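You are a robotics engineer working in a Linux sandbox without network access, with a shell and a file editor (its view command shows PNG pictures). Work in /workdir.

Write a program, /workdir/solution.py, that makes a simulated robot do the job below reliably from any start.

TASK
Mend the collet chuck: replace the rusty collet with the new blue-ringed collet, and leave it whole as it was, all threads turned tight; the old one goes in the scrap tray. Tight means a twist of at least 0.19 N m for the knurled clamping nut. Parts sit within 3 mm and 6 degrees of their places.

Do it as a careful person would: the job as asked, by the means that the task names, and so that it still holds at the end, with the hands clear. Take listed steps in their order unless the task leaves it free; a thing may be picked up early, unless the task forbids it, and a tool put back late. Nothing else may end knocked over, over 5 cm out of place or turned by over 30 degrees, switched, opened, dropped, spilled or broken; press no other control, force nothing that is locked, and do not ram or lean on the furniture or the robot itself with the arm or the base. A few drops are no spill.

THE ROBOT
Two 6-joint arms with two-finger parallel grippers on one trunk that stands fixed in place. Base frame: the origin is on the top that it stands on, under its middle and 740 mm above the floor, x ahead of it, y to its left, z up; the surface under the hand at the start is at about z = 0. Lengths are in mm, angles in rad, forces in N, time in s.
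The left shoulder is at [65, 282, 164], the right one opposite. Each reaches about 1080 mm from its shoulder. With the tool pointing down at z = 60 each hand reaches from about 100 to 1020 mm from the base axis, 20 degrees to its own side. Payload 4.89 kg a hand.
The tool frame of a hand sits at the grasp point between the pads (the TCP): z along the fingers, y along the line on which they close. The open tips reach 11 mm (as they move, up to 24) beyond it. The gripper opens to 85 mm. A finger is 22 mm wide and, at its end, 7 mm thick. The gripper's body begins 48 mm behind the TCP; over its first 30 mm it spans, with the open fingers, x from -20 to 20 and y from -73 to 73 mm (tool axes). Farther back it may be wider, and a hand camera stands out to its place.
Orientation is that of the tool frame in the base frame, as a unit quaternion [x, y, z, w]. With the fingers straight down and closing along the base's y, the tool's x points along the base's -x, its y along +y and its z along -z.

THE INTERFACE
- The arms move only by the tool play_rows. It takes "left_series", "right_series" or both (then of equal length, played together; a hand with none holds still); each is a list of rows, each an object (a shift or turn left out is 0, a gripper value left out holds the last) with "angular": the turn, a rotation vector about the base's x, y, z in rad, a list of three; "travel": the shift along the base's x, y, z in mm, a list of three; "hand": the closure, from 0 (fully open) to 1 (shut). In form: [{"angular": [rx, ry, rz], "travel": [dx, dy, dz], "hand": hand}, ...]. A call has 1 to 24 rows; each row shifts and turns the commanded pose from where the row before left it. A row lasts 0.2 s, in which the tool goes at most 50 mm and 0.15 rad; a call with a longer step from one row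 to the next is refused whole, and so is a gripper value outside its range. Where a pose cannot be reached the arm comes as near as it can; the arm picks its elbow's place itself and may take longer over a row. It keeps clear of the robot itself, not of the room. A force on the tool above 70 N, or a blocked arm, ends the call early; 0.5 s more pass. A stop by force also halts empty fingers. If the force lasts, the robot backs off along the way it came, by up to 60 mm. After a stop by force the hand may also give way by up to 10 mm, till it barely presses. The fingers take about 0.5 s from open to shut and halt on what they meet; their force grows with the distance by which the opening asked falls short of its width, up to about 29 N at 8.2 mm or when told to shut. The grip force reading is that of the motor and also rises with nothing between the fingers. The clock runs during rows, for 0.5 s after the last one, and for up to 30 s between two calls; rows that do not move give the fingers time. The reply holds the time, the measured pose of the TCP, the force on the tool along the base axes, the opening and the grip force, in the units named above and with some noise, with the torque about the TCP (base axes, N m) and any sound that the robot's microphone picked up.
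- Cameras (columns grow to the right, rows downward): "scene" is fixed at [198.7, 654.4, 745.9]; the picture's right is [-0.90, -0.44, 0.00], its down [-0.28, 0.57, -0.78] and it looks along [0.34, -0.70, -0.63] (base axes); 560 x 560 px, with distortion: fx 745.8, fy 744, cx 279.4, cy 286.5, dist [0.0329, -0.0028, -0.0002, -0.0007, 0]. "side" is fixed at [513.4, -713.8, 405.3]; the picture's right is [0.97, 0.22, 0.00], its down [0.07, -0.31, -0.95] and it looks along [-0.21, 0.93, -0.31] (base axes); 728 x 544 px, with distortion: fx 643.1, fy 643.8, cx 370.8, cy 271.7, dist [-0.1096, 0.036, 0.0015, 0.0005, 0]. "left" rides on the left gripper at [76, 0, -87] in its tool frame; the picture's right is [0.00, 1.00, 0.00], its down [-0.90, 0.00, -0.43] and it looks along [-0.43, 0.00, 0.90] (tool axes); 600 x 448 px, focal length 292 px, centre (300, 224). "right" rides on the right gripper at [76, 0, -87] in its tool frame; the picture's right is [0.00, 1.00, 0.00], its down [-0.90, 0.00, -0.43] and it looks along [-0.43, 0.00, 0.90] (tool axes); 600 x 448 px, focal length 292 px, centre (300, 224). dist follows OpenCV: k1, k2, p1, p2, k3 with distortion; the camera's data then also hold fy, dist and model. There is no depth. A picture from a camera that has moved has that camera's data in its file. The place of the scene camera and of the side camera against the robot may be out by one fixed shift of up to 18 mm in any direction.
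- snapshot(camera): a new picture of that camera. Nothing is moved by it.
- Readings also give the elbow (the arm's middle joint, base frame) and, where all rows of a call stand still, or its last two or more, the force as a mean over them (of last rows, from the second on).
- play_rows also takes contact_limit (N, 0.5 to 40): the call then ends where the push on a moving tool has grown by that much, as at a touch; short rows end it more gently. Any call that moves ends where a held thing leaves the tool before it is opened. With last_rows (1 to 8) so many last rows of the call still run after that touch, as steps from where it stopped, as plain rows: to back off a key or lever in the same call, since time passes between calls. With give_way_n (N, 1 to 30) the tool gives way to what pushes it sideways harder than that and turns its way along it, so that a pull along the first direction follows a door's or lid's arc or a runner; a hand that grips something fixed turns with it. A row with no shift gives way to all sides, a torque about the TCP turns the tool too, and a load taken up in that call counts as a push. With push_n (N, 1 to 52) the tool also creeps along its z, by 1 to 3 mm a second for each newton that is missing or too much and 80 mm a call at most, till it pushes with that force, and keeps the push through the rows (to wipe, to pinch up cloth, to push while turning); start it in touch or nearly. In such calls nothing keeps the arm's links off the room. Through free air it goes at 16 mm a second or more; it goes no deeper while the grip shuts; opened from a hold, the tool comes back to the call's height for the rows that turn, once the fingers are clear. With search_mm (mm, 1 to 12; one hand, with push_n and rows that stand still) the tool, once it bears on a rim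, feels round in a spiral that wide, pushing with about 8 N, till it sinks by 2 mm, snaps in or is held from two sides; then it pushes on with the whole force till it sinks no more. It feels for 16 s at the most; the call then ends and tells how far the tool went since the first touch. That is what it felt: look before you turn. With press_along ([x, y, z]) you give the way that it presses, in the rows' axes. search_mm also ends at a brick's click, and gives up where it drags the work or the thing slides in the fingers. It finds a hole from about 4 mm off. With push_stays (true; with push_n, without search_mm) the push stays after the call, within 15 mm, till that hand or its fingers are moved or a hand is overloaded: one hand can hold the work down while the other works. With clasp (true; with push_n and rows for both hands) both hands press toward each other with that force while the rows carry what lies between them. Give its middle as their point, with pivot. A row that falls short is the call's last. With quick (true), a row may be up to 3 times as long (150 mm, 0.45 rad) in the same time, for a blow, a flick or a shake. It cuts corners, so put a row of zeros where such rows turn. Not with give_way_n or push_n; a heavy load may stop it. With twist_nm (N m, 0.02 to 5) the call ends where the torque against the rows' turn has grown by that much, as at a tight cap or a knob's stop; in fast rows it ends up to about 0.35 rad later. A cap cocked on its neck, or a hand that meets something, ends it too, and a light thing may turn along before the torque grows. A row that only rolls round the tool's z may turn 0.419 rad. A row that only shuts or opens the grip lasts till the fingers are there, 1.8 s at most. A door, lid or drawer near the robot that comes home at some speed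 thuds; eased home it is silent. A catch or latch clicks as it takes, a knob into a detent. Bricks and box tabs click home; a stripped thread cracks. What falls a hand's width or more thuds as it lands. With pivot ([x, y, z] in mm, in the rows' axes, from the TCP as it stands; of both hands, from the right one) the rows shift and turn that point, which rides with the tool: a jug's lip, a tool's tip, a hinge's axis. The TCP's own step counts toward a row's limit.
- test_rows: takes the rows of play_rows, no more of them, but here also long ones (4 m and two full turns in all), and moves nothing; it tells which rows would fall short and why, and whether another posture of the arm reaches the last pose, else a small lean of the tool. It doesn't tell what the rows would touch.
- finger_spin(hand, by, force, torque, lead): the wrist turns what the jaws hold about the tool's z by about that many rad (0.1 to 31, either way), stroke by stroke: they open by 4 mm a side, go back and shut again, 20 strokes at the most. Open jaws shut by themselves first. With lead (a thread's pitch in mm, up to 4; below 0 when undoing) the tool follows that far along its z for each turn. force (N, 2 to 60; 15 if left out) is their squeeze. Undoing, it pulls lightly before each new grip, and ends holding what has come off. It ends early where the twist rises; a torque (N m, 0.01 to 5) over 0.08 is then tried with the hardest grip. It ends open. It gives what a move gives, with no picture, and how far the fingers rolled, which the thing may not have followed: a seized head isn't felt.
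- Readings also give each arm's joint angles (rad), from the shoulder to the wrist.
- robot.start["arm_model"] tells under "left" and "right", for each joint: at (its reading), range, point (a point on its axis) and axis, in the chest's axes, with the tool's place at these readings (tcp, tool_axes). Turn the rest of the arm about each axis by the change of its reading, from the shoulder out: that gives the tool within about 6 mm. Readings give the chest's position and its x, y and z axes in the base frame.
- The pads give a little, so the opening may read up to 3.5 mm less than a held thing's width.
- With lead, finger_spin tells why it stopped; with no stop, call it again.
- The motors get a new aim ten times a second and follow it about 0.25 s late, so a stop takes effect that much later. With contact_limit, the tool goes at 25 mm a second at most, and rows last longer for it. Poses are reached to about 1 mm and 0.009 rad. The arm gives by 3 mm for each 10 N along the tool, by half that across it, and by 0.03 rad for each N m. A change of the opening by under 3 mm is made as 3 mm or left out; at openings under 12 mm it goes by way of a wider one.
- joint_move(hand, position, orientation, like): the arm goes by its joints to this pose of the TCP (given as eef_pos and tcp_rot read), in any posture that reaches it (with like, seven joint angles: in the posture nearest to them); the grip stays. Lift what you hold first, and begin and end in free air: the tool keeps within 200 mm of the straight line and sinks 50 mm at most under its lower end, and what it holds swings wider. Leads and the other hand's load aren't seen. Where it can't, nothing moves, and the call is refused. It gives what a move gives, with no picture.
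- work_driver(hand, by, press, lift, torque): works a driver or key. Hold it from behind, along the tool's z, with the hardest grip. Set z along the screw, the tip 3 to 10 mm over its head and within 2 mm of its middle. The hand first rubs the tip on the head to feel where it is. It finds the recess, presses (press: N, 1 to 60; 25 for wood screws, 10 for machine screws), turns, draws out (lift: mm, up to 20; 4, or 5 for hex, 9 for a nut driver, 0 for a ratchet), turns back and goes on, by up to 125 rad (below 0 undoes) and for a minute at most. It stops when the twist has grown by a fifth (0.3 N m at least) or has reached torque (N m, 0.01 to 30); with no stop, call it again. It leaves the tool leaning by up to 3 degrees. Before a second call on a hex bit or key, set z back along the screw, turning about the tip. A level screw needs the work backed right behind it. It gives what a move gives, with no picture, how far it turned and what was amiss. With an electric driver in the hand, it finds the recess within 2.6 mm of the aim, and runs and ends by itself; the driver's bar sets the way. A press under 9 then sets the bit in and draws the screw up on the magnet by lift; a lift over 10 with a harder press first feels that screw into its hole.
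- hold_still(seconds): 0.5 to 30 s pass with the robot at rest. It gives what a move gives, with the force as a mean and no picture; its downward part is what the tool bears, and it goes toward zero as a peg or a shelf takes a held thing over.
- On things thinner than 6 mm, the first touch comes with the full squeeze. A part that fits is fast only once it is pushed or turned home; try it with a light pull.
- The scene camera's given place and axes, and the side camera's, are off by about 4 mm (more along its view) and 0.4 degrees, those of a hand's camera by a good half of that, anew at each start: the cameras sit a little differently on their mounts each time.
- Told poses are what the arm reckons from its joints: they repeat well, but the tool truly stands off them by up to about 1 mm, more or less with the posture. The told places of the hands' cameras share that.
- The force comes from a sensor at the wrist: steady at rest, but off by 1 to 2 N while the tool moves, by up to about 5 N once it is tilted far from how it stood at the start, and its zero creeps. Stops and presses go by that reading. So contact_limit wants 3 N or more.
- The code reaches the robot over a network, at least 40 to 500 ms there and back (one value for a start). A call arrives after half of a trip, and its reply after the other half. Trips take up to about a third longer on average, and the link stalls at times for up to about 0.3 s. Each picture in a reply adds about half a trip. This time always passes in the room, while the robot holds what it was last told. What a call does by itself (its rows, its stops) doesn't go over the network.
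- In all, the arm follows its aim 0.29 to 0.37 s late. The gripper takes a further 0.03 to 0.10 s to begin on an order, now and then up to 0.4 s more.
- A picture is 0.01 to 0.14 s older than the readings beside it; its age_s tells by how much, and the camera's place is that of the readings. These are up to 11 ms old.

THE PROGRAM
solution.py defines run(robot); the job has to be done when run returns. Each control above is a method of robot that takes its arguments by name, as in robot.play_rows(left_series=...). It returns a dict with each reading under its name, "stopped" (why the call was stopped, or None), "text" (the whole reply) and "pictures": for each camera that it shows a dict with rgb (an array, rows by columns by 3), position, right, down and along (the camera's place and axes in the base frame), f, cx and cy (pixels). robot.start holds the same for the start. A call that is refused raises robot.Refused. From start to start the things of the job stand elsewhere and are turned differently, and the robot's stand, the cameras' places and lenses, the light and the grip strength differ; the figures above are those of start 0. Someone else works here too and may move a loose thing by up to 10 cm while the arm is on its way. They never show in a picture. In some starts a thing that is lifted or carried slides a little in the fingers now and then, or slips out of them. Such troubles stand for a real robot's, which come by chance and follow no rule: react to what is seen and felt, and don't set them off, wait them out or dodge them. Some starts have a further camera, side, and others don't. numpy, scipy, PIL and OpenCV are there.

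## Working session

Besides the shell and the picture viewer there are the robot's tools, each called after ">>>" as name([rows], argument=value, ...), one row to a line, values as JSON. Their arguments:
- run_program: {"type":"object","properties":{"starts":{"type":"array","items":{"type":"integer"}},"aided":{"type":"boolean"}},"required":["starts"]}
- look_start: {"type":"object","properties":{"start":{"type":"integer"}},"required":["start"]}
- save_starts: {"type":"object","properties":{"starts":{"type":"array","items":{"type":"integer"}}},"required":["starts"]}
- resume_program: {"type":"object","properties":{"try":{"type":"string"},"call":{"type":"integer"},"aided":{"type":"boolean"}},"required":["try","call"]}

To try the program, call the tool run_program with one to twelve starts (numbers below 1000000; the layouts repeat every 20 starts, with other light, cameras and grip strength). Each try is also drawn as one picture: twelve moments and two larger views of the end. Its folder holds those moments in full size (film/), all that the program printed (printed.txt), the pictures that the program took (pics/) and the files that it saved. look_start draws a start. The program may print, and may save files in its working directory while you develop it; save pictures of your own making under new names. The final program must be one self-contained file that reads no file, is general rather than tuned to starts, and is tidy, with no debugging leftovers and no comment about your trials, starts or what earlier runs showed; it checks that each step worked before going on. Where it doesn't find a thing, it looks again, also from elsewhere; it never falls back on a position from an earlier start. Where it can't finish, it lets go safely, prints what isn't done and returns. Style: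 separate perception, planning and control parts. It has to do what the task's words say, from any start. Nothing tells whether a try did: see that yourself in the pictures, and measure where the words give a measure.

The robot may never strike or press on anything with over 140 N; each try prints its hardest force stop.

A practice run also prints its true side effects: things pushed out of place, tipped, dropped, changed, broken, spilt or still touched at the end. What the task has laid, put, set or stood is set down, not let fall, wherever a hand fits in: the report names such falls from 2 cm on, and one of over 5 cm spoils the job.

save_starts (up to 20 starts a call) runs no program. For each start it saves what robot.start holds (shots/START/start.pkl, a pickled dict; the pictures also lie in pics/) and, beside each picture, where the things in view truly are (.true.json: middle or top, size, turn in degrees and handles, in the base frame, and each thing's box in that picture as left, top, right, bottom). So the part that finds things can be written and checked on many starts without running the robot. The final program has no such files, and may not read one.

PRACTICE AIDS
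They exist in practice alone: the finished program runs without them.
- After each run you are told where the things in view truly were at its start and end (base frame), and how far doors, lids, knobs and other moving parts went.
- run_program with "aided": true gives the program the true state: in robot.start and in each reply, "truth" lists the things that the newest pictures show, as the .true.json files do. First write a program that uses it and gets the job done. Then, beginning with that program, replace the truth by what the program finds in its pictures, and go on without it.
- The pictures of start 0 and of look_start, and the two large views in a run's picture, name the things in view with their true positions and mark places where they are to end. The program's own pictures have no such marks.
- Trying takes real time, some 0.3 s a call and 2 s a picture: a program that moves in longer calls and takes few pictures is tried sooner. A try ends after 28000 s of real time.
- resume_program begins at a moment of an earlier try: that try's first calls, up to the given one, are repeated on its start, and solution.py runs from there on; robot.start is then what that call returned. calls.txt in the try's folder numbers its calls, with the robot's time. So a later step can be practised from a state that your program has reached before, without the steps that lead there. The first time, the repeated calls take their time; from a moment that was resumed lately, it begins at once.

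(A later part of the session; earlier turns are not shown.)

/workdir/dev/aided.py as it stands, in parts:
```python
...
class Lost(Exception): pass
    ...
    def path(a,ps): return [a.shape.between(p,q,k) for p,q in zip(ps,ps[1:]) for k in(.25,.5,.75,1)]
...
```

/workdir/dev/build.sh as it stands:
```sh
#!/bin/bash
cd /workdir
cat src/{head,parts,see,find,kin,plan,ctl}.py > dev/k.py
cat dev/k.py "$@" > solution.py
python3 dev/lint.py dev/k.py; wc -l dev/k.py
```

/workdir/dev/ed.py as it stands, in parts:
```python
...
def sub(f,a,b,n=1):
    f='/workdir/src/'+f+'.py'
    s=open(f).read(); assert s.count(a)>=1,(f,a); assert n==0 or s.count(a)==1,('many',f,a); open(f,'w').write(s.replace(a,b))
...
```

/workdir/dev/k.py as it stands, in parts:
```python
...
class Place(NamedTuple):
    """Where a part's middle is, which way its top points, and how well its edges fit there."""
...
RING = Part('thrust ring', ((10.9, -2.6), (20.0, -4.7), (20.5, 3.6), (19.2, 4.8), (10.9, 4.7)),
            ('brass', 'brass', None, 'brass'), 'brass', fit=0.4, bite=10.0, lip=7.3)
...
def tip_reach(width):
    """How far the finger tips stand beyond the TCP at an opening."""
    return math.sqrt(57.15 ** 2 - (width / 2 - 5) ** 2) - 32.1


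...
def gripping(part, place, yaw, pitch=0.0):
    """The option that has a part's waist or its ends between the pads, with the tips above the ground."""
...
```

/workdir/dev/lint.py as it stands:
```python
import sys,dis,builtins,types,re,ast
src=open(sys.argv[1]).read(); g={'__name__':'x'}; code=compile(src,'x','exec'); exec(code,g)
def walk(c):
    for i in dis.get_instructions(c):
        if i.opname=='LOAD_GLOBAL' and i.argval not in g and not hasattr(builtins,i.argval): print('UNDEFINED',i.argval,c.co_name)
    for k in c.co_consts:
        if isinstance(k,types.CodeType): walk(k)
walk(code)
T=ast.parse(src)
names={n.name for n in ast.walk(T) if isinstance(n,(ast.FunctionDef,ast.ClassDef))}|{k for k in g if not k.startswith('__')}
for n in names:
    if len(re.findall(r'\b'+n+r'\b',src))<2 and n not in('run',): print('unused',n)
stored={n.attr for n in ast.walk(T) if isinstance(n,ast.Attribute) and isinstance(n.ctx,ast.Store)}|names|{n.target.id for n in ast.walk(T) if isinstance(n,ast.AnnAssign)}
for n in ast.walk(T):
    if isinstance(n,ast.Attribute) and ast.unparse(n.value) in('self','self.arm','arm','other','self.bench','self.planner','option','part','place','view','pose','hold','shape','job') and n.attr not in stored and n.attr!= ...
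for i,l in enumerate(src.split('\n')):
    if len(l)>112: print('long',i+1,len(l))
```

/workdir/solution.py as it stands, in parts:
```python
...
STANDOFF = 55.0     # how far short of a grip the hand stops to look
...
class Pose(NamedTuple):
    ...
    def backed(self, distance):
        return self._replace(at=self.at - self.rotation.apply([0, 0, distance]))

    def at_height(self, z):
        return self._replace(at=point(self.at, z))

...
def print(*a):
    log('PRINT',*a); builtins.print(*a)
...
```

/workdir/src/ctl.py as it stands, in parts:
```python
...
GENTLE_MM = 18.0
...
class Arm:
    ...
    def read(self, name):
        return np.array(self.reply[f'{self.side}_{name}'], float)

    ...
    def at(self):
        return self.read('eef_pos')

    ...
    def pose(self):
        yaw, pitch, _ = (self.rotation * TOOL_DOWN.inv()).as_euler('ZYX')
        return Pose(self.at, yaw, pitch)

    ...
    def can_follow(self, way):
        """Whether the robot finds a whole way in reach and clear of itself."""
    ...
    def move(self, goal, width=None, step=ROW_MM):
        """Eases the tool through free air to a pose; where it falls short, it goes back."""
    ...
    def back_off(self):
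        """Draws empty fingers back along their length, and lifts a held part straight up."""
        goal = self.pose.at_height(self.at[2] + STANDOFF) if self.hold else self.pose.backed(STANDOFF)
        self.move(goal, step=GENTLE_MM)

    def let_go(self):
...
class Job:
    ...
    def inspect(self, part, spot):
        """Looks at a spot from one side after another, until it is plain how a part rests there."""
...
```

```bash
cd /workdir; cut -c1-210 runs/044_start128/log.txt; ls runs/044_start128/pics | head -50
```

```text
FETCH rusty collet at call 135
137 l go/travel/move 407.9 [317.7, -186.9, 167.9] -0.98 0.0 F [-0.3, -0.1, -0.4] Tz -0.02 w 85.2  
138 l go/travel/move 411.2 [349.0, -185.4, 168.2] -0.0 0.0 F [-0.4, -0.5, 0.2] Tz -0.01 w 85.2  
139   LOOK left
      find_tray  [301.0, -304.0, 4.0] tilt 1.57 hd 1.61 fit 0.93  (0.2s)
141 l travel/travel/move 414.8 [348.9, -185.4, 339.8] -0.0 0.0 F [0.1, -0.5, -0.3] Tz -0.02 w 85.2  
142 l travel/travel/move 420.5 [273.8, 272.4, 339.8] -0.05 0.0 F [-0.2, -0.8, -0.1] Tz -0.01 w 85.2  
143 l travel/travel/move 421.5 [273.9, 272.3, 339.8] -0.05 0.0 F [0.1, -0.8, -0.1] Tz 0.0 w 85.2  
145 r go/travel/move 426.5 [348.8, -185.9, 339.8] 1.57 0.0 F [0.5, -0.4, 1.2] Tz 0.0 w 85.2  
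146 r go/travel/move 429.4 [349.2, -185.5, 168.1] 1.57 0.0 F [0.4, 0.5, 1.3] Tz 0.0 w 85.2  
147   LOOK right
      find_tray  [304.0, -301.0, 4.0] tilt 1.57 hd 1.61 fit 0.59  (0.2s)
149 r travel/travel/move 433.0 [348.6, -186.0, 339.6] 1.57 0.0 F [0.2, -0.1, 0.5] Tz -0.02 w 85.2  
150 r travel/travel/move 438.7 [319.1, -455.7, 339.7] -0.65 0.0 F [0.8, 0.5, 0.4] Tz 0.0 w 85.2  
151 r travel/travel/move 440.2 [317.1, -458.9, 339.7] -0.69 0.0 F [0.9, 0.4, 0.8] Tz 0.0 w 85.2  
153 l go/travel/move 446.0 [361.4, -131.5, 340.2] -2.49 -0.01 F [-0.1, -0.5, 0.1] Tz 0.0 w 85.2  
154 l go/travel/move 448.2 [349.4, -186.0, 340.1] -2.74 0.0 F [-0.1, -0.5, 0.0] Tz -0.02 w 85.2  
155 l go/travel/move 451.1 [348.6, -185.7, 167.9] -2.75 -0.0 F [-0.3, -0.6, 0.0] Tz 0.0 w 85.2  
156   LOOK left
      find_tray  [298.0, -307.0, 4.0] tilt 1.57 hd 1.54 fit 0.56  (0.2s)
158 l go/travel/move 455.7 [348.6, -185.7, 167.9] -1.57 0.0 F [-0.2, -1.0, -0.2] Tz -0.01 w 85.2  
159   LOOK left
      find_tray  [304.0, -307.0, 4.0] tilt 1.57 hd 1.54 fit 0.85  (0.2s)
NUDGES 56 [348.7, -185.8, 15.0] tilt 1.44 hd -1.30 fit 0.32
161 l travel/travel/move 459.9 [348.6, -185.9, 340.4] -1.57 0.0 F [0.0, -0.1, -0.5] Tz -0.01 w 85.2  
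162 l travel/travel/move 465.5 [274.8, 273.5, 340.0] -0.05 0.0 F [0.0, -0.4, -0.2] Tz -0.01 w 85.2  
163 l travel/travel/move 466.6 [274.8, 273.4, 340.0] -0.06 0.0 F [0.1, -0.7, -0.5] Tz -0.01 w 85.2  
165 r go/travel/move 470.6 [309.7, -195.7, 339.9] 0.25 0.0 F [0.2, -0.6, 0.9] Tz 0.0 w 0.0  
166 r go/travel/move 474.2 [309.9, -197.0, 86.5] 0.26 -0.0 F [0.3, 0.3, 1.7] Tz 0.0 w 0.0  
NUDGE Pose(at=array([ 309.71568674, -196.27292242,   31.85681263]), yaw=np.float64(0.2617993877991494), pitch=0.0) Pose(at=array([ 410.17197267, -169.35574173,   31.85681263]), yaw=np.float64(0.2617993877991494
167 r make_way_to/close_in/feel_to 477.3 [309.5, -196.2, 31.4] 0.26 -0.0 F [0.5, 0.1, 1.7] Tz 0.0 w 0.0  
168   LOOK right
169 r reach_for/make_way_to/feel_to 482.6 [410.5, -168.2, 31.4] 0.26 0.0 F [-0.3, -0.6, 0.8] Tz -0.01 w 0.0  
170   LOOK right
      TRUE rusty collet [434.0, -183.0, 15.0] yaw 96.0 tilt 82
171 r make_way_to/back_off/move 484.9 [410.6, -168.3, 86.8] 0.26 -0.0 F [0.3, -0.1, 0.6] Tz -0.01 w 0.0  
172 r reach_for/make_way_to/grip 486.5 [410.6, -168.3, 86.7] 0.26 -0.0 F [0.4, 0.0, 0.7] Tz -0.02 w 85.2  
173   LOOK right
      TRUE rusty collet [431.0, -183.0, 15.0] yaw 140.0 tilt 82
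      find_loose rusty collet [431.7, -183.1, 14.9] tilt 1.44 hd -1.79 fit 0.54  col 0.94 (4.1s)
175 r go/travel/move 494.2 [410.5, -168.3, 167.9] 0.26 -0.0 F [0.1, 0.1, 0.5] Tz -0.02 w 65.1  
176 r go/travel/move 496.5 [431.8, -183.4, 168.1] -0.22 0.0 F [-0.1, 0.3, 0.8] Tz -0.01 w 65.1  
177 r go/travel/move 498.6 [431.6, -182.6, 86.0] -0.22 -0.0 F [0.5, 0.0, 1.2] Tz 0.0 w 65.1  
178   LOOK right
      find_loose rusty collet [431.5, -183.2, 14.9] tilt 1.44 hd -1.79 fit 0.59  col 0.99 (4.1s)
      find_again rusty collet [431.5, -183.1, 15.0] tilt 1.45 hd -1.79 fit 0.59  col 0.99 (0.0s)
179 r reach_for/close_in/feel_to 505.8 [431.4, -183.8, 31.6] -0.22 -0.0 F [0.7, -0.1, 1.0] Tz 0.0 w 65.1  
180   LOOK right
      find_loose rusty collet [431.4, -183.2, 14.9] tilt 1.44 hd -1.79 fit 0.59  col 0.99 (3.9s)
      find_again rusty collet [431.4, -183.1, 15.0] tilt 1.45 hd -1.79 fit 0.59  col 0.99 (0.0s)
181 r fetch/fetch/grip 511.6 [431.4, -183.7, 31.8] -0.22 -0.0 F [-0.2, 0.0, 4.0] Tz -0.01 w 44.3  
183 r go/travel/move 514.3 [431.6, -184.4, 95.3] -0.22 -0.0 F [0.5, 0.5, -1.1] Tz -0.02 w 44.3  
184 r go/travel/move 518.4 [301.2, -303.6, 97.2] -0.22 -0.0 F [0.0, -0.3, -0.6] Tz -0.01 w 44.3  
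185   LOOK right
      find_held rusty collet [301.1, -303.6, 80.1] tilt 1.57 hd -1.79 fit 0.56 d [0.1, -0.1, -0.4] col 0.90 (0.4s)
      find_tray  [307.0, -304.0, 4.0] tilt 1.57 hd 1.54 fit 0.62  (0.2s)
186 r scrap/stand_on/move 520.7 [300.9, -303.4, 97.5] -0.22 0.0 F [0.6, -0.1, -0.5] Tz -0.02 w 44.3  
187 r scrap/stand_on/feel_to 525.0 [301.4, -303.7, 36.0] -0.22 0.0 F [0.2, 0.0, 1.8] Tz 0.02 w 44.3  stopped in row 18 (right hand): the force on the tool changed by as much as
188 r stand_on/let_go/grip 526.3 [301.4, -303.7, 35.9] -0.22 0.0 F [0.0, -0.3, 1.4] Tz 0.01 w 64.8  
189 r let_go/back_off/move 528.4 [301.4, -303.5, 90.6] -0.22 0.01 F [0.2, -0.1, 0.3] Tz -0.02 w 64.8  
190   LOOK right
      TRUE rusty collet [301.0, -301.0, 19.0] yaw 141.0 tilt 82
      find_tray  [307.0, -304.0, 4.0] tilt 1.57 hd 1.54 fit 0.85  (0.2s)
      find_in_tray rusty collet [300.8, -300.9, 18.9] tilt 1.44 hd -1.83 fit 0.44  col 0.98 (3.3s)
PRINT Done: put the rusty collet in the tray.
PRINT The nut bore a twist of 0.00 N m.
191 l run/stand_clear/move 533.5 [274.9, 273.4, 340.0] -0.06 0.0 F [0.1, -0.4, -0.1] Tz -0.01 w 85.2  
192 r run/stand_clear/move 537.1 [301.4, -303.7, 340.0] -0.22 0.01 F [-0.5, 0.1, 0.4] Tz -0.02 w 84.9  
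168_left.json
168_left.png
177_right.json
177_right.png
187_left.json
187_left.png
190_left.json
190_left.png
200_right.json
200_right.png
202_right.json
202_right.png
205_right.json
205_right.png
210_right.json
210_right.png
213_right.json
213_right.png
218_right.json
218_right.png
223_right.json
223_right.png
```

```bash
cd /workdir; grep -n -B12 -A14 "fell short" runs/043_start128/log.txt | cut -c1-200 | head -70; grep -n "fall short\|fell short\|short" runs/043_start128/calls.txt | head; head -5 runs/043_start128/calls.txt | cut -c1-200
```

```text
165-270 r go/travel/move 763.3 [198.8, 24.1, 111.8] 1.33 -0.59 F [-0.6, 0.5, -0.7] Tz -0.04 w 57.7  
166-271 r go/travel/move 765.8 [204.1, 17.5, 111.4] 1.18 -0.8 F [-1.3, 0.4, 0.1] Tz -0.12 w 57.7  
167-272 r go/travel/move 767.2 [204.2, 17.9, 95.1] 1.18 -0.8 F [-1.0, 0.4, 0.0] Tz -0.07 w 57.7  
168-273   LOOK right
169-      find_held nut [207.0, 24.3, 82.9] tilt 0.01 fit 0.63 d [-0.8, -2.3, 0.4] col 0.92 (0.3s)
170-      is_bare  True  (0.0s)
171-274 r set_aside/stand_on/move 769.2 [204.3, 17.7, 94.9] 1.18 -0.79 F [-0.7, 0.6, 0.1] Tz -0.05 w 57.7  
172-275 r set_aside/stand_on/feel_to 773.6 [204.5, 17.5, 32.4] 1.18 -0.79 F [-1.2, 0.5, 0.1] Tz -0.09 w 57.7  stopped in row 18 (right hand): the force on the tool changed by as much as
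173-276 r stand_on/let_go/grip 774.8 [204.5, 17.6, 32.5] 1.18 -0.79 F [-1.2, 0.4, 2.9] Tz -0.1 w 79.7  
174-277 r let_go/back_off/move 776.5 [192.0, -12.5, 64.5] 1.18 -0.79 F [-0.5, 0.9, 2.8] Tz -0.06 w 79.7  
175-278 r let_go/back_off/move 777.5 [192.1, -12.5, 64.5] 1.18 -0.79 F [-0.6, 0.9, 2.7] Tz -0.07 w 79.7  
176-279 r let_go/back_off/move 779.4 [204.5, 17.3, 32.5] 1.18 -0.79 F [-0.6, 0.0, 2.5] Tz -0.02 w 79.7  
177:PRINT The nut: the right hand fell short of its pose.
178-280 r run/recover/grip 780.5 [204.6, 17.3, 32.6] 1.18 -0.79 F [-0.7, 0.0, 2.5] Tz -0.03 w 79.7  
179-281 r recover/back_off/move 782.1 [192.0, -13.3, 64.3] 1.18 -0.79 F [-1.0, 0.4, 2.3] Tz -0.09 w 79.7  
180-282 r recover/back_off/move 783.2 [191.8, -12.8, 65.5] 1.18 -0.79 F [-1.0, 0.7, 2.3] Tz -0.09 w 79.7  
181-283 r recover/back_off/move 785.0 [204.9, 16.6, 32.7] 1.18 -0.79 F [-0.5, 0.1, 3.1] Tz -0.01 w 79.7  
182:PRINT The nut: the right hand fell short of its pose.
183-284   LOOK right
184-      find_loose nut [210.3, 41.6, 19.0] tilt 0.00 fit 0.47  col 0.67 (10.2s)
185-285   LOOK right
186-      find_on_chuck thrust ring None  (0.0s)
187-      find_loose thrust ring None  (2.9s)
188-287 r go/travel/move 800.8 [204.0, 16.9, 167.6] 1.18 -0.79 F [-0.9, 0.5, 1.8] Tz -0.1 w 85.2  
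189-288 r go/travel/move 805.4 [320.7, -100.7, 167.2] 0.39 -0.01 F [-0.1, -0.1, 1.3] Tz 0.0 w 85.2  
190-289   LOOK right
191-      find_on_chuck thrust ring [319.8, -99.9, 92.2] tilt 0.01 fit 0.66 d [-0.1, 0.3, -2.1] col 1.00 (0.0s)
192-FETCH nut at call 289
193-291 l go/travel/move 812.1 [329.4, 105.6, 402.3] -0.47 0.0 F [-0.4, -0.7, -0.1] Tz -0.01 w 79.0  
194-292 l go/travel/move 815.2 [210.1, 41.8, 340.0] -0.79 0.0 F [-0.6, -0.5, -0.2] Tz -0.02 w 79.0  
195-293 l go/travel/move 818.8 [210.4, 41.6, 84.6] -0.78 -0.0 F [-0.4, -0.1, -0.2] Tz 0.0 w 79.0  
196-294   LOOK left
1 1.5 s play_rows
2 3.0 s play_rows
3 3.2 s test_rows
4 6.3 s play_rows
5 6.4 s snapshot
```

```bash
cd /workdir/dev; cp -r ../src src_044; python3 - <<'EOF'
from ed import *
import inspect
print(inspect.getsource(sub))
sub('ctl','''        """Draws empty fingers back along their length, and lifts a held part straight up."""
        goal = self.pose.at_height(self.at[2] + STANDOFF) if self.hold else self.pose.backed(STANDOFF)
        self.move(goal, step=GENTLE_MM)
''','''        """Draws empty fingers back along their length; with a part, or without room, goes straight up."""
        goal = self.pose.backed(STANDOFF)
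        if self.hold or not self.can_follow([goal]):
            goal = self.pose.at_height(self.at[2] + STANDOFF)
        self.move(goal, step=GENTLE_MM)
''')
EOF
cd ..; grep -n -A6 "def back_off" src/ctl.py; dev/build.sh; grep -nE "pickle|open\(|truth|debug|log\(|TODO|start [0-9]" solution.py; python3 -c "import ast;ast.parse(open('solution.py').read())"; awk 'length>112' solution.py | wc -l
```

```text
def sub(f,a,b,n=1):
    f='/workdir/src/'+f+'.py'
    s=open(f).read(); assert s.count(a)>=1,(f,a); assert n==0 or s.count(a)==1,('many',f,a); open(f,'w').write(s.replace(a,b))

132:    def back_off(self):
133-        """Draws empty fingers back along their length; with a part, or without room, goes straight up."""
134-        goal = self.pose.backed(STANDOFF)
135-        if self.hold or not self.can_follow([goal]):
136-            goal = self.pose.at_height(self.at[2] + STANDOFF)
137-        self.move(goal, step=GENTLE_MM)
138-
ATTR? sum 522
1714 dev/k.py
460:    light = ndimage.uniform_filter1d(np.log(view.sample(image, face).mean(-1) + 10), 3, mode='wrap')
0
```

>>> run_program(starts=[132,133,134,135,136,137,138,139,140,141])

```text
start 132: the program ran to its end; ended at 662 s after 217 calls; force stops 0; side effects: none; picture: runs/045_start132/film.png
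truly, at the start (base frame, mm): new blue-ringed collet middle [433.0, -20.0, 22.0], turned -151.0 degrees; brass thrust ring middle [320.0, 0.0, 94.0], turned -90.0 degrees; knurled clamping nut middle [320.0, 0.0, 85.0], turned -90.0 degrees; rusty collet middle [320.0, 0.0, 69.0], turned -90.0 degrees; scrap tray top [242.0, -298.0, 4.0], turned -69.0 degrees; leaflet middle [640.0, 90.0, 133.0], turned -89.0 degrees; new green-ringed collet middle [340.0, 186.0, 27.0], turned -90.0 degrees; new yellow-ringed collet middle [340.0, 314.0, 27.0], turned -90.0 degrees; scrap tray middle [242.0, -298.0, 15.0], turned -69.0 degrees
truly, at the end (base frame, mm): new blue-ringed collet middle [320.0, 0.0, 69.0], turned -151.0 degrees; brass thrust ring middle [320.0, 1.0, 94.0], turned -44.0 degrees; knurled clamping nut middle [320.0, 0.0, 85.0], turned 25.0 degrees; rusty collet middle [243.0, -297.0, 26.0], turned -112.0 degrees; scrap tray top [242.0, -298.0, 4.0], turned -69.0 degrees; new yellow-ringed collet middle [340.0, 314.0, 27.0], turned -90.0 degrees; new green-ringed collet middle [340.0, 186.0, 27.0], turned -90.0 degrees; leaflet middle [640.0, 90.0, 133.0], turned -89.0 degrees
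Done: find the chuck, the scrap tray and the new collet.
Done: take off the nut.
Done: take off the thrust ring.
Done: put the rusty collet in the tray.
The new collet: it slipped out of the fingers.
Done: put in the new collet.
Done: put on the thrust ring.
Done: put on the nut and tighten it.
The nut bore a twist of 0.32 N m.

start 133: the program ran to its end; ended at 875 s after 310 calls; force stops 0; side effects: none; picture: runs/045_start133/film.png
truly, at the start (base frame, mm): new blue-ringed collet middle [136.0, 20.0, 22.0], turned -32.0 degrees; brass thrust ring middle [270.0, 0.0, 94.0], turned -90.0 degrees; knurled clamping nut middle [270.0, 0.0, 85.0], turned -90.0 degrees; rusty collet middle [270.0, 0.0, 69.0], turned -90.0 degrees; scrap tray top [408.0, -270.0, 4.0], turned -118.0 degrees; leaflet middle [447.0, 110.0, 133.0], turned -88.0 degrees; scrap tray middle [408.0, -270.0, 15.0], turned -118.0 degrees; new green-ringed collet middle [290.0, 186.0, 27.0], turned -90.0 degrees
truly, at the end (base frame, mm): new blue-ringed collet middle [270.0, 0.0, 69.0], turned -37.0 degrees; brass thrust ring middle [270.0, 0.0, 94.0], turned 161.0 degrees; knurled clamping nut middle [270.0, 0.0, 85.0], turned -19.0 degrees; rusty collet middle [405.0, -269.0, 26.0], turned -90.0 degrees; scrap tray top [408.0, -270.0, 4.0], turned -118.0 degrees; leaflet middle [447.0, 110.0, 133.0], turned -88.0 degrees; scrap tray middle [408.0, -270.0, 15.0], turned -118.0 degrees; new green-ringed collet middle [290.0, 186.0, 27.0], turned -90.0 degrees; new yellow-ringed collet middle [290.0, 314.0, 27.0], turned -90.0 degrees
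Done: find the chuck, the scrap tray and the new collet.
Done: take off the nut.
The thrust ring: it slipped out of the fingers.
The thrust ring is left where it fell.
Done: take off the thrust ring.
Done: put the rusty collet in the tray.
The new collet: it slipped out of the fingers.
Done: put in the new collet.
The thrust ring: it slipped out of the fingers.
Done: put on the thrust ring.
Done: put on the nut and tighten it.
The nut bore a twist of 0.27 N m.

start 134: the program ran to its end; ended at 581 s after 201 calls; force stops 0; side effects: none; picture: runs/045_start134/film.png
truly, at the start (base frame, mm): new blue-ringed collet middle [297.0, 63.0, 22.0], turned -149.0 degrees; brass thrust ring middle [220.0, -50.0, 94.0], turned -90.0 degrees; knurled clamping nut middle [220.0, -50.0, 85.0], turned -90.0 degrees; rusty collet middle [220.0, -50.0, 69.0], turned -90.0 degrees; scrap tray top [240.0, -298.0, 4.0], turned -129.0 degrees; leaflet middle [487.0, -116.0, 133.0], turned -79.0 degrees; new green-ringed collet middle [240.0, 136.0, 27.0], turned -90.0 degrees; scrap tray middle [240.0, -298.0, 15.0], turned -129.0 degrees
truly, at the end (base frame, mm): new blue-ringed collet middle [220.0, -49.0, 69.0], turned -172.0 degrees; brass thrust ring middle [221.0, -50.0, 94.0], turned -45.0 degrees; knurled clamping nut middle [220.0, -50.0, 85.0], turned 9.0 degrees; rusty collet middle [241.0, -296.0, 26.0], turned -135.0 degrees; scrap tray top [240.0, -298.0, 4.0], turned -129.0 degrees; new green-ringed collet middle [240.0, 136.0, 27.0], turned -90.0 degrees; leaflet middle [487.0, -116.0, 133.0], turned -79.0 degrees; scrap tray middle [240.0, -298.0, 15.0], turned -129.0 degrees; new yellow-ringed collet middle [240.0, 264.0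, 27.0], turned -90.0 degrees
Done: find the chuck, the scrap tray and the new collet.
Done: take off the nut.
Done: take off the thrust ring.
Done: put the rusty collet in the tray.
Done: put in the new collet.
Done: put on the thrust ring.
Done: put on the nut and tighten it.
The nut bore a twist of 0.37 N m.

start 135: the program ran to its end; ended at 590 s after 199 calls; force stops 0; side effects: none; picture: runs/045_start135/film.png
truly, at the start (base frame, mm): new blue-ringed collet middle [442.0, 275.0, 22.0], turned 37.0 degrees; brass thrust ring middle [320.0, 50.0, 94.0], turned -90.0 degrees; knurled clamping nut middle [320.0, 50.0, 85.0], turned -90.0 degrees; rusty collet middle [320.0, 50.0, 69.0], turned -90.0 degrees; scrap tray top [278.0, -262.0, 4.0], turned -115.0 degrees; leaflet middle [634.0, 60.0, 133.0], turned -97.0 degrees; masking tape middle [660.0, 570.0, 13.0], turned -72.0 degrees; new yellow-ringed collet middle [340.0, 364.0, 27.0], turned -90.0 degrees; scrap tray middle [278.0, -262.0, 15.0], turned -115.0 degrees
truly, at the end (base frame, mm): new blue-ringed collet middle [320.0, 50.0, 69.0], turned -8.0 degrees; brass thrust ring middle [319.0, 50.0, 94.0], turned -90.0 degrees; knurled clamping nut middle [320.0, 50.0, 85.0], turned 4.0 degrees; rusty collet middle [274.0, -264.0, 26.0], turned -112.0 degrees; scrap tray top [278.0, -262.0, 4.0], turned -115.0 degrees; new green-ringed collet middle [340.0, 236.0, 27.0], turned -90.0 degrees; leaflet middle [634.0, 60.0, 133.0], turned -97.0 degrees; new yellow-ringed collet middle [340.0, 364.0, 27.0], turned -90.0 degrees
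Done: find the chuck, the scrap tray and the new collet.
Done: take off the nut.
Done: take off the thrust ring.
Done: put the rusty collet in the tray.
Done: put in the new collet.
Done: put on the thrust ring.
Done: put on the nut and tighten it.
The nut bore a twist of 0.42 N m.

start 136: the program ran to its end; ended at 609 s after 216 calls; force stops 0; side effects: none; picture: runs/045_start136/film.png
truly, at the start (base frame, mm): new blue-ringed collet middle [238.0, 90.0, 22.0], turned 87.0 degrees; brass thrust ring middle [320.0, -100.0, 94.0], turned -90.0 degrees; knurled clamping nut middle [320.0, -100.0, 85.0], turned -90.0 degrees; scrap tray top [448.0, -353.0, 4.0], turned -93.0 degrees; leaflet middle [547.0, -13.0, 133.0], turned -95.0 degrees; scrap tray middle [448.0, -353.0, 15.0], turned -93.0 degrees; new green-ringed collet middle [340.0, 86.0, 27.0], turned -90.0 degrees; new yellow-ringed collet middle [340.0, 214.0, 27.0], turned -90.0 degrees
truly, at the end (base frame, mm): new blue-ringed collet middle [320.0, -100.0, 69.0], turned 63.0 degrees; brass thrust ring middle [320.0, -99.0, 94.0], turned -90.0 degrees; knurled clamping nut middle [320.0, -100.0, 85.0], turned -16.0 degrees; rusty collet middle [447.0, -355.0, 26.0], turned -90.0 degrees; scrap tray top [448.0, -353.0, 4.0], turned -93.0 degrees; leaflet middle [547.0, -13.0, 133.0], turned -95.0 degrees; new green-ringed collet middle [340.0, 86.0, 27.0], turned -90.0 degrees; scrap tray middle [448.0, -353.0, 15.0], turned -93.0 degrees; new yellow-ringed collet middle [340.0, 214.0, 27.0], turned -90.0 degrees
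Done: find the chuck, the scrap tray and the new collet.
Done: take off the nut.
Done: take off the thrust ring.
Done: put the rusty collet in the tray.
Done: put in the new collet.
Done: put on the thrust ring.
Done: put on the nut and tighten it.
The nut bore a twist of 0.35 N m.

start 137: the program ran to its end; ended at 610 s after 214 calls; force stops 1, the hardest at 70 N; side effects: none; picture: runs/045_start137/film.png
truly, at the start (base frame, mm): new blue-ringed collet middle [232.0, -218.0, 22.0], turned -61.0 degrees; brass thrust ring middle [270.0, -100.0, 94.0], turned -90.0 degrees; knurled clamping nut middle [270.0, -100.0, 85.0], turned -90.0 degrees; rusty collet middle [270.0, -100.0, 69.0], turned -90.0 degrees; scrap tray top [293.0, -408.0, 4.0], turned -76.0 degrees; leaflet middle [502.0, -61.0, 133.0], turned -86.0 degrees; new green-ringed collet middle [290.0, 86.0, 27.0], turned -90.0 degrees; scrap tray middle [293.0, -408.0, 15.0], turned -76.0 degrees
truly, at the end (base frame, mm): new blue-ringed collet middle [269.0, -100.0, 69.0], turned -60.0 degrees; brass thrust ring middle [270.0, -100.0, 94.0], turned 6.0 degrees; knurled clamping nut middle [270.0, -100.0, 85.0], turned 4.0 degrees; rusty collet middle [292.0, -408.0, 26.0], turned -112.0 degrees; scrap tray top [293.0, -408.0, 4.0], turned -76.0 degrees; new yellow-ringed collet middle [290.0, 214.0, 27.0], turned -90.0 degrees; leaflet middle [502.0, -61.0, 133.0], turned -86.0 degrees; new green-ringed collet middle [290.0, 86.0, 27.0], turned -90.0 degrees
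Done: find the chuck, the scrap tray and the new collet.
Done: take off the nut.
Done: take off the thrust ring.
Done: put the rusty collet in the tray.
Done: put in the new collet.
The thrust ring: the fingers closed to 34 mm, which is not its width.
Done: put on the thrust ring.
Done: put on the nut and tighten it.
The nut bore a twist of 0.34 N m.

start 138: the program ran to its end; ended at 658 s after 201 calls; force stops 0; side effects: none; picture: runs/045_start138/film.png
truly, at the start (base frame, mm): new blue-ringed collet middle [318.0, 142.0, 22.0], turned -70.0 degrees; brass thrust ring middle [220.0, -50.0, 94.0], turned -90.0 degrees; knurled clamping nut middle [220.0, -50.0, 85.0], turned -90.0 degrees; rusty collet middle [220.0, -50.0, 69.0], turned -90.0 degrees; scrap tray top [135.0, -244.0, 4.0], turned -94.0 degrees; leaflet middle [494.0, -35.0, 133.0], turned -94.0 degrees; new green-ringed collet middle [240.0, 136.0, 27.0], turned -90.0 degrees
truly, at the end (base frame, mm): new blue-ringed collet middle [220.0, -50.0, 69.0], turned -70.0 degrees; brass thrust ring middle [221.0, -50.0, 94.0], turned -70.0 degrees; knurled clamping nut middle [220.0, -50.0, 85.0], turned 104.0 degrees; rusty collet middle [133.0, -244.0, 26.0], turned -90.0 degrees; scrap tray top [135.0, -244.0, 4.0], turned -94.0 degrees; new green-ringed collet middle [240.0, 136.0, 27.0], turned -90.0 degrees; leaflet middle [494.0, -35.0, 133.0], turned -94.0 degrees; scrap tray middle [135.0, -244.0, 15.0], turned -94.0 degrees; new yellow-ringed collet middle [240.0, 264.0, 27.0], turned -90.0 degrees
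Done: find the chuck, the scrap tray and the new collet.
Done: take off the nut.
The thrust ring: it slipped out of the fingers.
The thrust ring is left where it fell.
Done: take off the thrust ring.
Done: put the rusty collet in the tray.
Done: put in the new collet.
Done: put on the thrust ring.
Done: put on the nut and tighten it.
The nut bore a twist of 0.69 N m.

start 139: the program ran to its end; ended at 693 s after 236 calls; force stops 0; side effects: none; picture: runs/045_start139/film.png
truly, at the start (base frame, mm): new blue-ringed collet middle [369.0, 231.0, 22.0], turned 138.0 degrees; brass thrust ring middle [270.0, 50.0, 94.0], turned -90.0 degrees; knurled clamping nut middle [270.0, 50.0, 85.0], turned -90.0 degrees; rusty collet middle [270.0, 50.0, 69.0], turned -90.0 degrees; scrap tray top [302.0, -173.0, 4.0], turned -125.0 degrees; leaflet middle [572.0, 118.0, 133.0], turned -81.0 degrees; scrap tray middle [302.0, -173.0, 15.0], turned -125.0 degrees; masking tape middle [610.0, 570.0, 13.0], turned -72.0 degrees
truly, at the end (base frame, mm): new blue-ringed collet middle [270.0, 50.0, 69.0], turned 138.0 degrees; brass thrust ring middle [270.0, 50.0, 94.0], turned -113.0 degrees; knurled clamping nut middle [270.0, 50.0, 85.0], turned 31.0 degrees; rusty collet middle [300.0, -171.0, 26.0], turned -135.0 degrees; scrap tray top [302.0, -173.0, 4.0], turned -125.0 degrees; new green-ringed collet middle [290.0, 236.0, 27.0], turned -90.0 degrees; new yellow-ringed collet middle [290.0, 364.0, 27.0], turned -90.0 degrees; leaflet middle [572.0, 118.0, 133.0], turned -81.0 degrees; scrap tray middle [302.0, -173.0, 15.0], turned -125.0 degrees
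Done: find the chuck, the scrap tray and the new collet.
Done: take off the nut.
Done: take off the thrust ring.
Done: put the rusty collet in the tray.
Done: put in the new collet.
Done: put on the thrust ring.
Done: put on the nut and tighten it.
The nut bore a twist of 0.46 N m.

start 140: the program ran to its end; ended at 621 s after 202 calls; force stops 0; side effects: none; picture: runs/045_start140/film.png
truly, at the start (base frame, mm): new blue-ringed collet middle [432.0, 78.0, 22.0], turned -166.0 degrees; brass thrust ring middle [320.0, 50.0, 94.0], turned -90.0 degrees; knurled clamping nut middle [320.0, 50.0, 85.0], turned -90.0 degrees; rusty collet middle [320.0, 50.0, 69.0], turned -90.0 degrees; scrap tray top [397.0, -104.0, 4.0], turned -79.0 degrees; leaflet middle [655.0, 150.0, 133.0], turned -98.0 degrees; scrap tray middle [397.0, -104.0, 15.0], turned -79.0 degrees; new green-ringed collet middle [340.0, 236.0, 27.0], turned -90.0 degrees; new yellow-ringed collet middle [340.0, 364.0, 27.0], turned -90.0 degrees; masking tape middle [660.0, 570.0, 13.0], turned -72.0 degrees
truly, at the end (base frame, mm): new blue-ringed collet middle [320.0, 50.0, 69.0], turned 173.0 degrees; brass thrust ring middle [320.0, 50.0, 94.0], turned -90.0 degrees; knurled clamping nut middle [320.0, 50.0, 85.0], turned -35.0 degrees; rusty collet middle [398.0, -104.0, 26.0], turned -90.0 degrees; scrap tray top [397.0, -104.0, 4.0], turned -79.0 degrees; new green-ringed collet middle [340.0, 236.0, 27.0], turned -90.0 degrees; scrap tray middle [397.0, -104.0, 15.0], turned -79.0 degrees; leaflet middle [655.0, 150.0, 133.0], turned -98.0 degrees; new yellow-ringed collet middle [340.0, 364.0, 27.0], turned -90.0 degrees
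Done: find the chuck, the scrap tray and the new collet.
Done: take off the nut.
Done: take off the thrust ring.
Done: put the rusty collet in the tray.
Done: put in the new collet.
Done: put on the thrust ring.
Done: put on the nut and tighten it.
The nut bore a twist of 0.68 N m.

start 141: the program ran to its end; ended at 582 s after 197 calls; force stops 0; side effects: none; picture: runs/045_start141/film.png
truly, at the start (base frame, mm): new blue-ringed collet middle [136.0, 147.0, 22.0], turned -158.0 degrees; brass thrust ring middle [320.0, 50.0, 94.0], turned -90.0 degrees; knurled clamping nut middle [320.0, 50.0, 85.0], turned -90.0 degrees; rusty collet middle [320.0, 50.0, 69.0], turned -90.0 degrees; scrap tray top [291.0, -218.0, 4.0], turned -118.0 degrees; leaflet middle [642.0, 38.0, 133.0], turned -86.0 degrees; new yellow-ringed collet middle [340.0, 364.0, 27.0], turned -90.0 degrees; new green-ringed collet middle [340.0, 236.0, 27.0], turned -90.0 degrees; scrap tray middle [291.0, -218.0, 15.0], turned -118.0 degrees; masking tape middle [660.0, 570.0, 13.0], turned -72.0 degrees
truly, at the end (base frame, mm): new blue-ringed collet middle [320.0, 50.0, 69.0], turned -157.0 degrees; brass thrust ring middle [320.0, 51.0, 94.0], turned -135.0 degrees; knurled clamping nut middle [320.0, 50.0, 85.0], turned 76.0 degrees; rusty collet middle [288.0, -224.0, 26.0], turned -135.0 degrees; scrap tray top [291.0, -218.0, 4.0], turned -118.0 degrees; new green-ringed collet middle [340.0, 236.0, 27.0], turned -90.0 degrees; leaflet middle [642.0, 38.0, 133.0], turned -86.0 degrees; scrap tray middle [291.0, -218.0, 15.0], turned -118.0 degrees; new yellow-ringed collet middle [340.0, 364.0, 27.0], turned -90.0 degrees
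Done: find the chuck, the scrap tray and the new collet.
Done: take off the nut.
Done: take off the thrust ring.
Done: put the rusty collet in the tray.
Done: put in the new collet.
Done: put on the thrust ring.
Done: put on the nut and tighten it.
The nut bore a twist of 0.33 N m.
```

View /workdir/runs/045_start137/film.png

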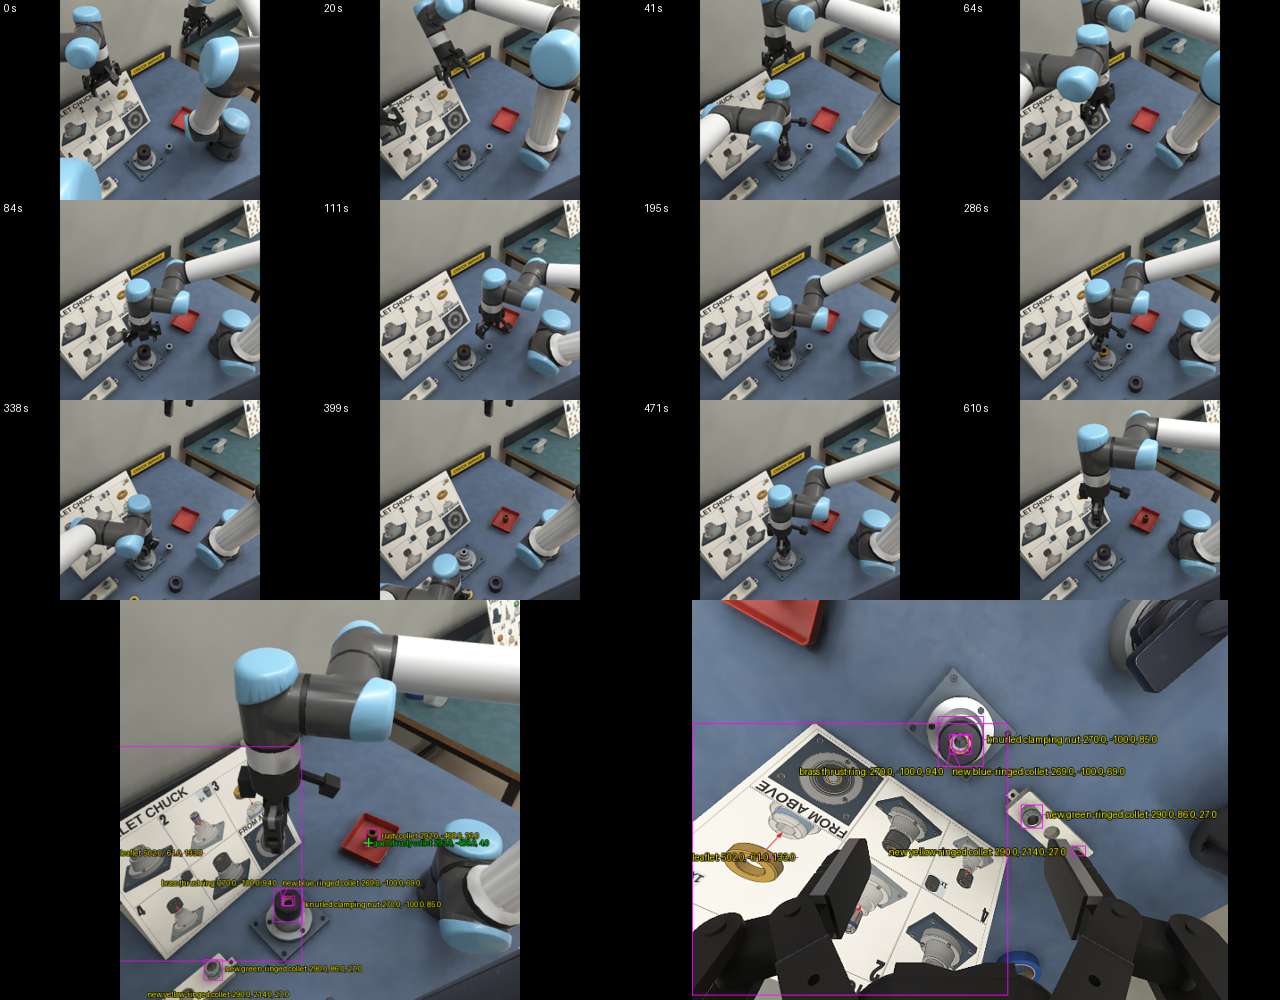

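```bash
cd /workdir; cp solution.py dev/final_045.py; cp -r src dev/src_045; ls runs/045_start137; ls runs/045_start137/pics | grep png | tr '\n' ' '; sed -n 130,200p runs/045_start137/calls.txt | tr '\n' ';'; cat dev/sheet.py
```

```text
calls.txt
film
film.png
pics
printed.txt
solution.py
000_left.png 000_right.png 000_scene.png 000_side.png 006_left.png 011_right.png 015_left.png 018_right.png 026_left.png 031_left.png 037_left.png 043_left.png 054_right.png 059_right.png 065_right.png 071_right.png 077_right.png 083_right.png 085_right.png 096_right.png 103_right.png 109_right.png 111_right.png 118_right.png 124_right.png 132_left.png 134_left.png 144_left.png 151_left.png 156_left.png 158_left.png 165_left.png 171_left.png 176_left.png 178_left.png 184_left.png 189_left.png 191_left.png 198_left.png 204_left.png 212_right.png 214_right.png 220_right.png 227_right.png 243_right.png 130 363.9 s play_rows;131 365.4 s play_rows;132 365.5 s snapshot;133 368.8 s play_rows;134 368.9 s snapshot;135 370.5 s play_rows;136 370.9 s test_rows;137 373.4 s play_rows;138 376.5 s play_rows;139 377.9 s play_rows;140 378.0 s snapshot;141 379.9 s play_rows;142 383.4 s play_rows;143 384.5 s play_rows;144 384.6 s test_rows;145 386.5 s play_rows;146 386.6 s snapshot;147 387.3 s test_rows;148 388.6 s play_rows;149 391.4 s play_rows;150 393.3 s play_rows;151 393.4 s snapshot;152 396.7 s play_rows;153 396.8 s snapshot;154 399.3 s play_rows;155 400.4 s play_rows;156 400.5 s test_rows;157 402.4 s play_rows;158 402.5 s snapshot;159 407.5 s test_rows;160 409.4 s play_rows;161 413.9 s play_rows;162 415.8 s play_rows;163 415.9 s snapshot;164 419.4 s play_rows;165 419.4 s snapshot;166 421.5 s play_rows;167 421.8 s test_rows;168 424.7 s play_rows;169 428.2 s play_rows;170 429.6 s play_rows;171 429.7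 s snapshot;172 431.6 s play_rows;173 434.0 s play_rows;174 435.1 s play_rows;175 435.2 s test_rows;176 437.1 s play_rows;177 437.2 s snapshot;178 438.0 s test_rows;179 440.7 s play_rows;180 445.4 s play_rows;181 445.5 s test_rows;182 450.4 s play_rows;183 454.0 s play_rows;184 454.1 s snapshot;185 457.6 s play_rows;186 457.7 s snapshot;187 460.2 s play_rows;188 460.6 s test_rows;189 463.5 s play_rows;190 467.4 s play_rows;191 468.7 s play_rows;192 468.8 s snapshot;193 470.7 s play_rows;194 473.8 s play_rows;195 474.9 s play_rows;196 475.0 s test_rows;197 476.9 s play_rows;198 477.0 s snapshot;199 477.5 s test_rows;200 478.9 s play_rows;import cv2,glob,numpy as np,os,sys
run,a,b,sc,cols=sys.argv[1],int(sys.argv[2]),int(sys.argv[3]),float(sys.argv[4]),int(sys.argv[5])
P=[f for f in sorted(glob.glob(f'/workdir/runs/{run}/pics/*.png')) if a<=int(os.path.basename(f).split('_')[0])<=b]
ims=[]
for f in P:
    im=cv2.resize(cv2.imread(f),None,fx=sc,fy=sc,interpolation=cv2.INTER_AREA)
    cv2.putText(im,os.path.basename(f)[:5],(5,16),0,.5,(0,255,255),2); ims.append(im)
while len(ims)%cols: ims.append(np.zeros_like(ims[0]))
cv2.imwrite('/tmp/sheet.png',np.vstack([np.hstack(ims[i:i+cols]) for i in range(0,len(ims),cols)])); print(len(P))
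```

```bash
cd /workdir; python3 dev/sheet.py 045_start137 171 191 0.7 3; cat > dev/probe.py <<'EOF'

def run(robot):
    robot.start.setdefault('arm_model',None)
    def show(r,t): print(t,r['left_eef_pos'],r['left_tcp_rot'],r['left_contact_force'],r['left_gripper_width'],r.get('stopped'))
    show(robot.start,'start')
    r=robot.play_rows(left_series=[{'hand':1.0}]); show(r,'grip')
EOF
dev/build.sh dev/probe.py; python3 -c "
import sys; sys.path.insert(0,'dev')
from k import *
for w in (85,62,41,38,35,33): print(w,tip_reach(w))
print(gripping(RING,Place(np.array([200,0,4.7])),0).pose)
"
```

```text
6
ATTR? sum 522
1714 dev/k.py
85 11.026239112633043
62 18.79324611380178
41 22.907931246321198
38 23.308686142156446
35 23.666230821169904
33 23.881001241492633
Pose(at=array([200.        ,   0.        ,  22.90793125]), yaw=0, pitch=0.0)
```

View /tmp/sheet.png

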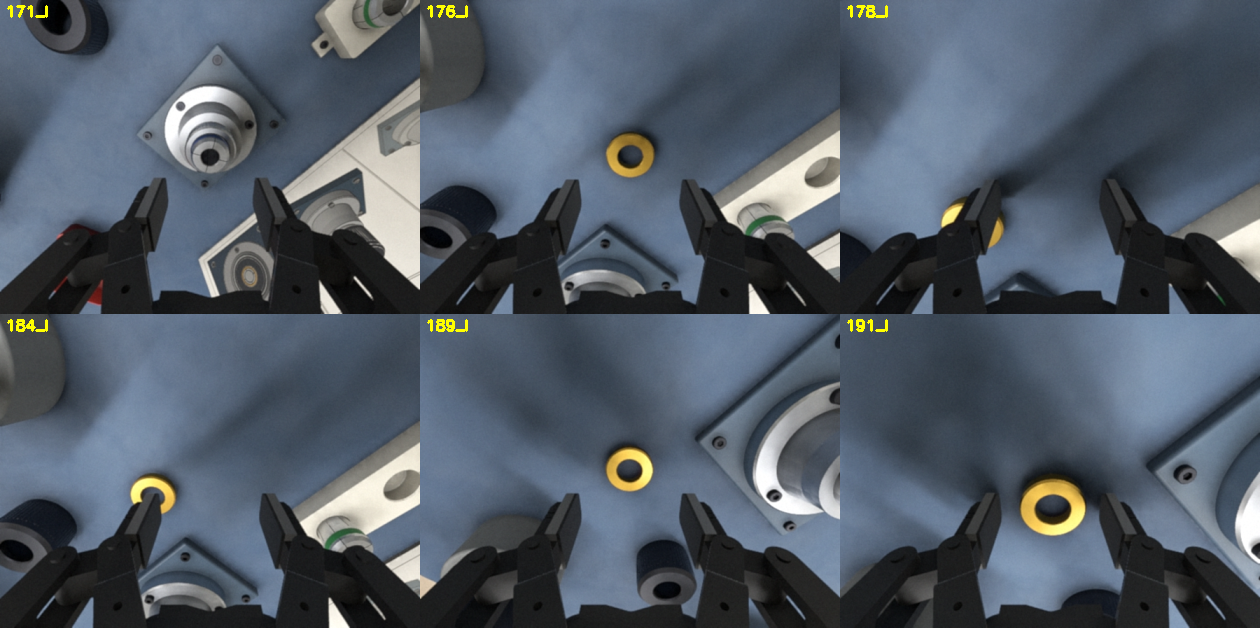

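>>> resume_program(try="045_start137", call=153)

```text
start 137: the program ran to its end; ended at 398 s after 1 calls; force stops 1, the hardest at 70 N; side effects: none; picture: runs/046_start137/film.png
truly, at the start (base frame, mm): new blue-ringed collet middle [232.0, -218.0, 22.0], turned -61.0 degrees; brass thrust ring middle [270.0, -100.0, 94.0], turned -90.0 degrees; knurled clamping nut middle [270.0, -100.0, 85.0], turned -90.0 degrees; rusty collet middle [270.0, -100.0, 69.0], turned -90.0 degrees; scrap tray top [293.0, -408.0, 4.0], turned -76.0 degrees; leaflet middle [502.0, -61.0, 133.0], turned -86.0 degrees; new green-ringed collet middle [290.0, 86.0, 27.0], turned -90.0 degrees; scrap tray middle [293.0, -408.0, 15.0], turned -76.0 degrees
truly, at the end (base frame, mm): new blue-ringed collet middle [269.0, -100.0, 69.0], turned -60.0 degrees; brass thrust ring middle [154.0, -12.0, 5.0], turned -40.0 degrees; knurled clamping nut middle [99.0, -117.0, 19.0], turned 27.0 degrees; rusty collet middle [292.0, -408.0, 26.0], turned -112.0 degrees; scrap tray top [293.0, -408.0, 4.0], turned -76.0 degrees; new green-ringed collet middle [290.0, 86.0, 27.0], turned -90.0 degrees; new yellow-ringed collet middle [290.0, 214.0, 27.0], turned -90.0 degrees; leaflet middle [502.0, -61.0, 133.0], turned -86.0 degrees
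start [171.7, 43.8, 22.8] [0.382, 0.924, -0.001, 0.002] [-0.7, 0.2, 0.2] 62.4 None
grip [171.7, 43.7, 23.1] [0.382, 0.924, 0.0, 0.001] [-0.3, 0.5, 1.1] 34.5 stopped in row 1 (left hand): the force on the tool passed its limit at 70 N (the readings are from after the stop); the commanded pose is now the measured one
```

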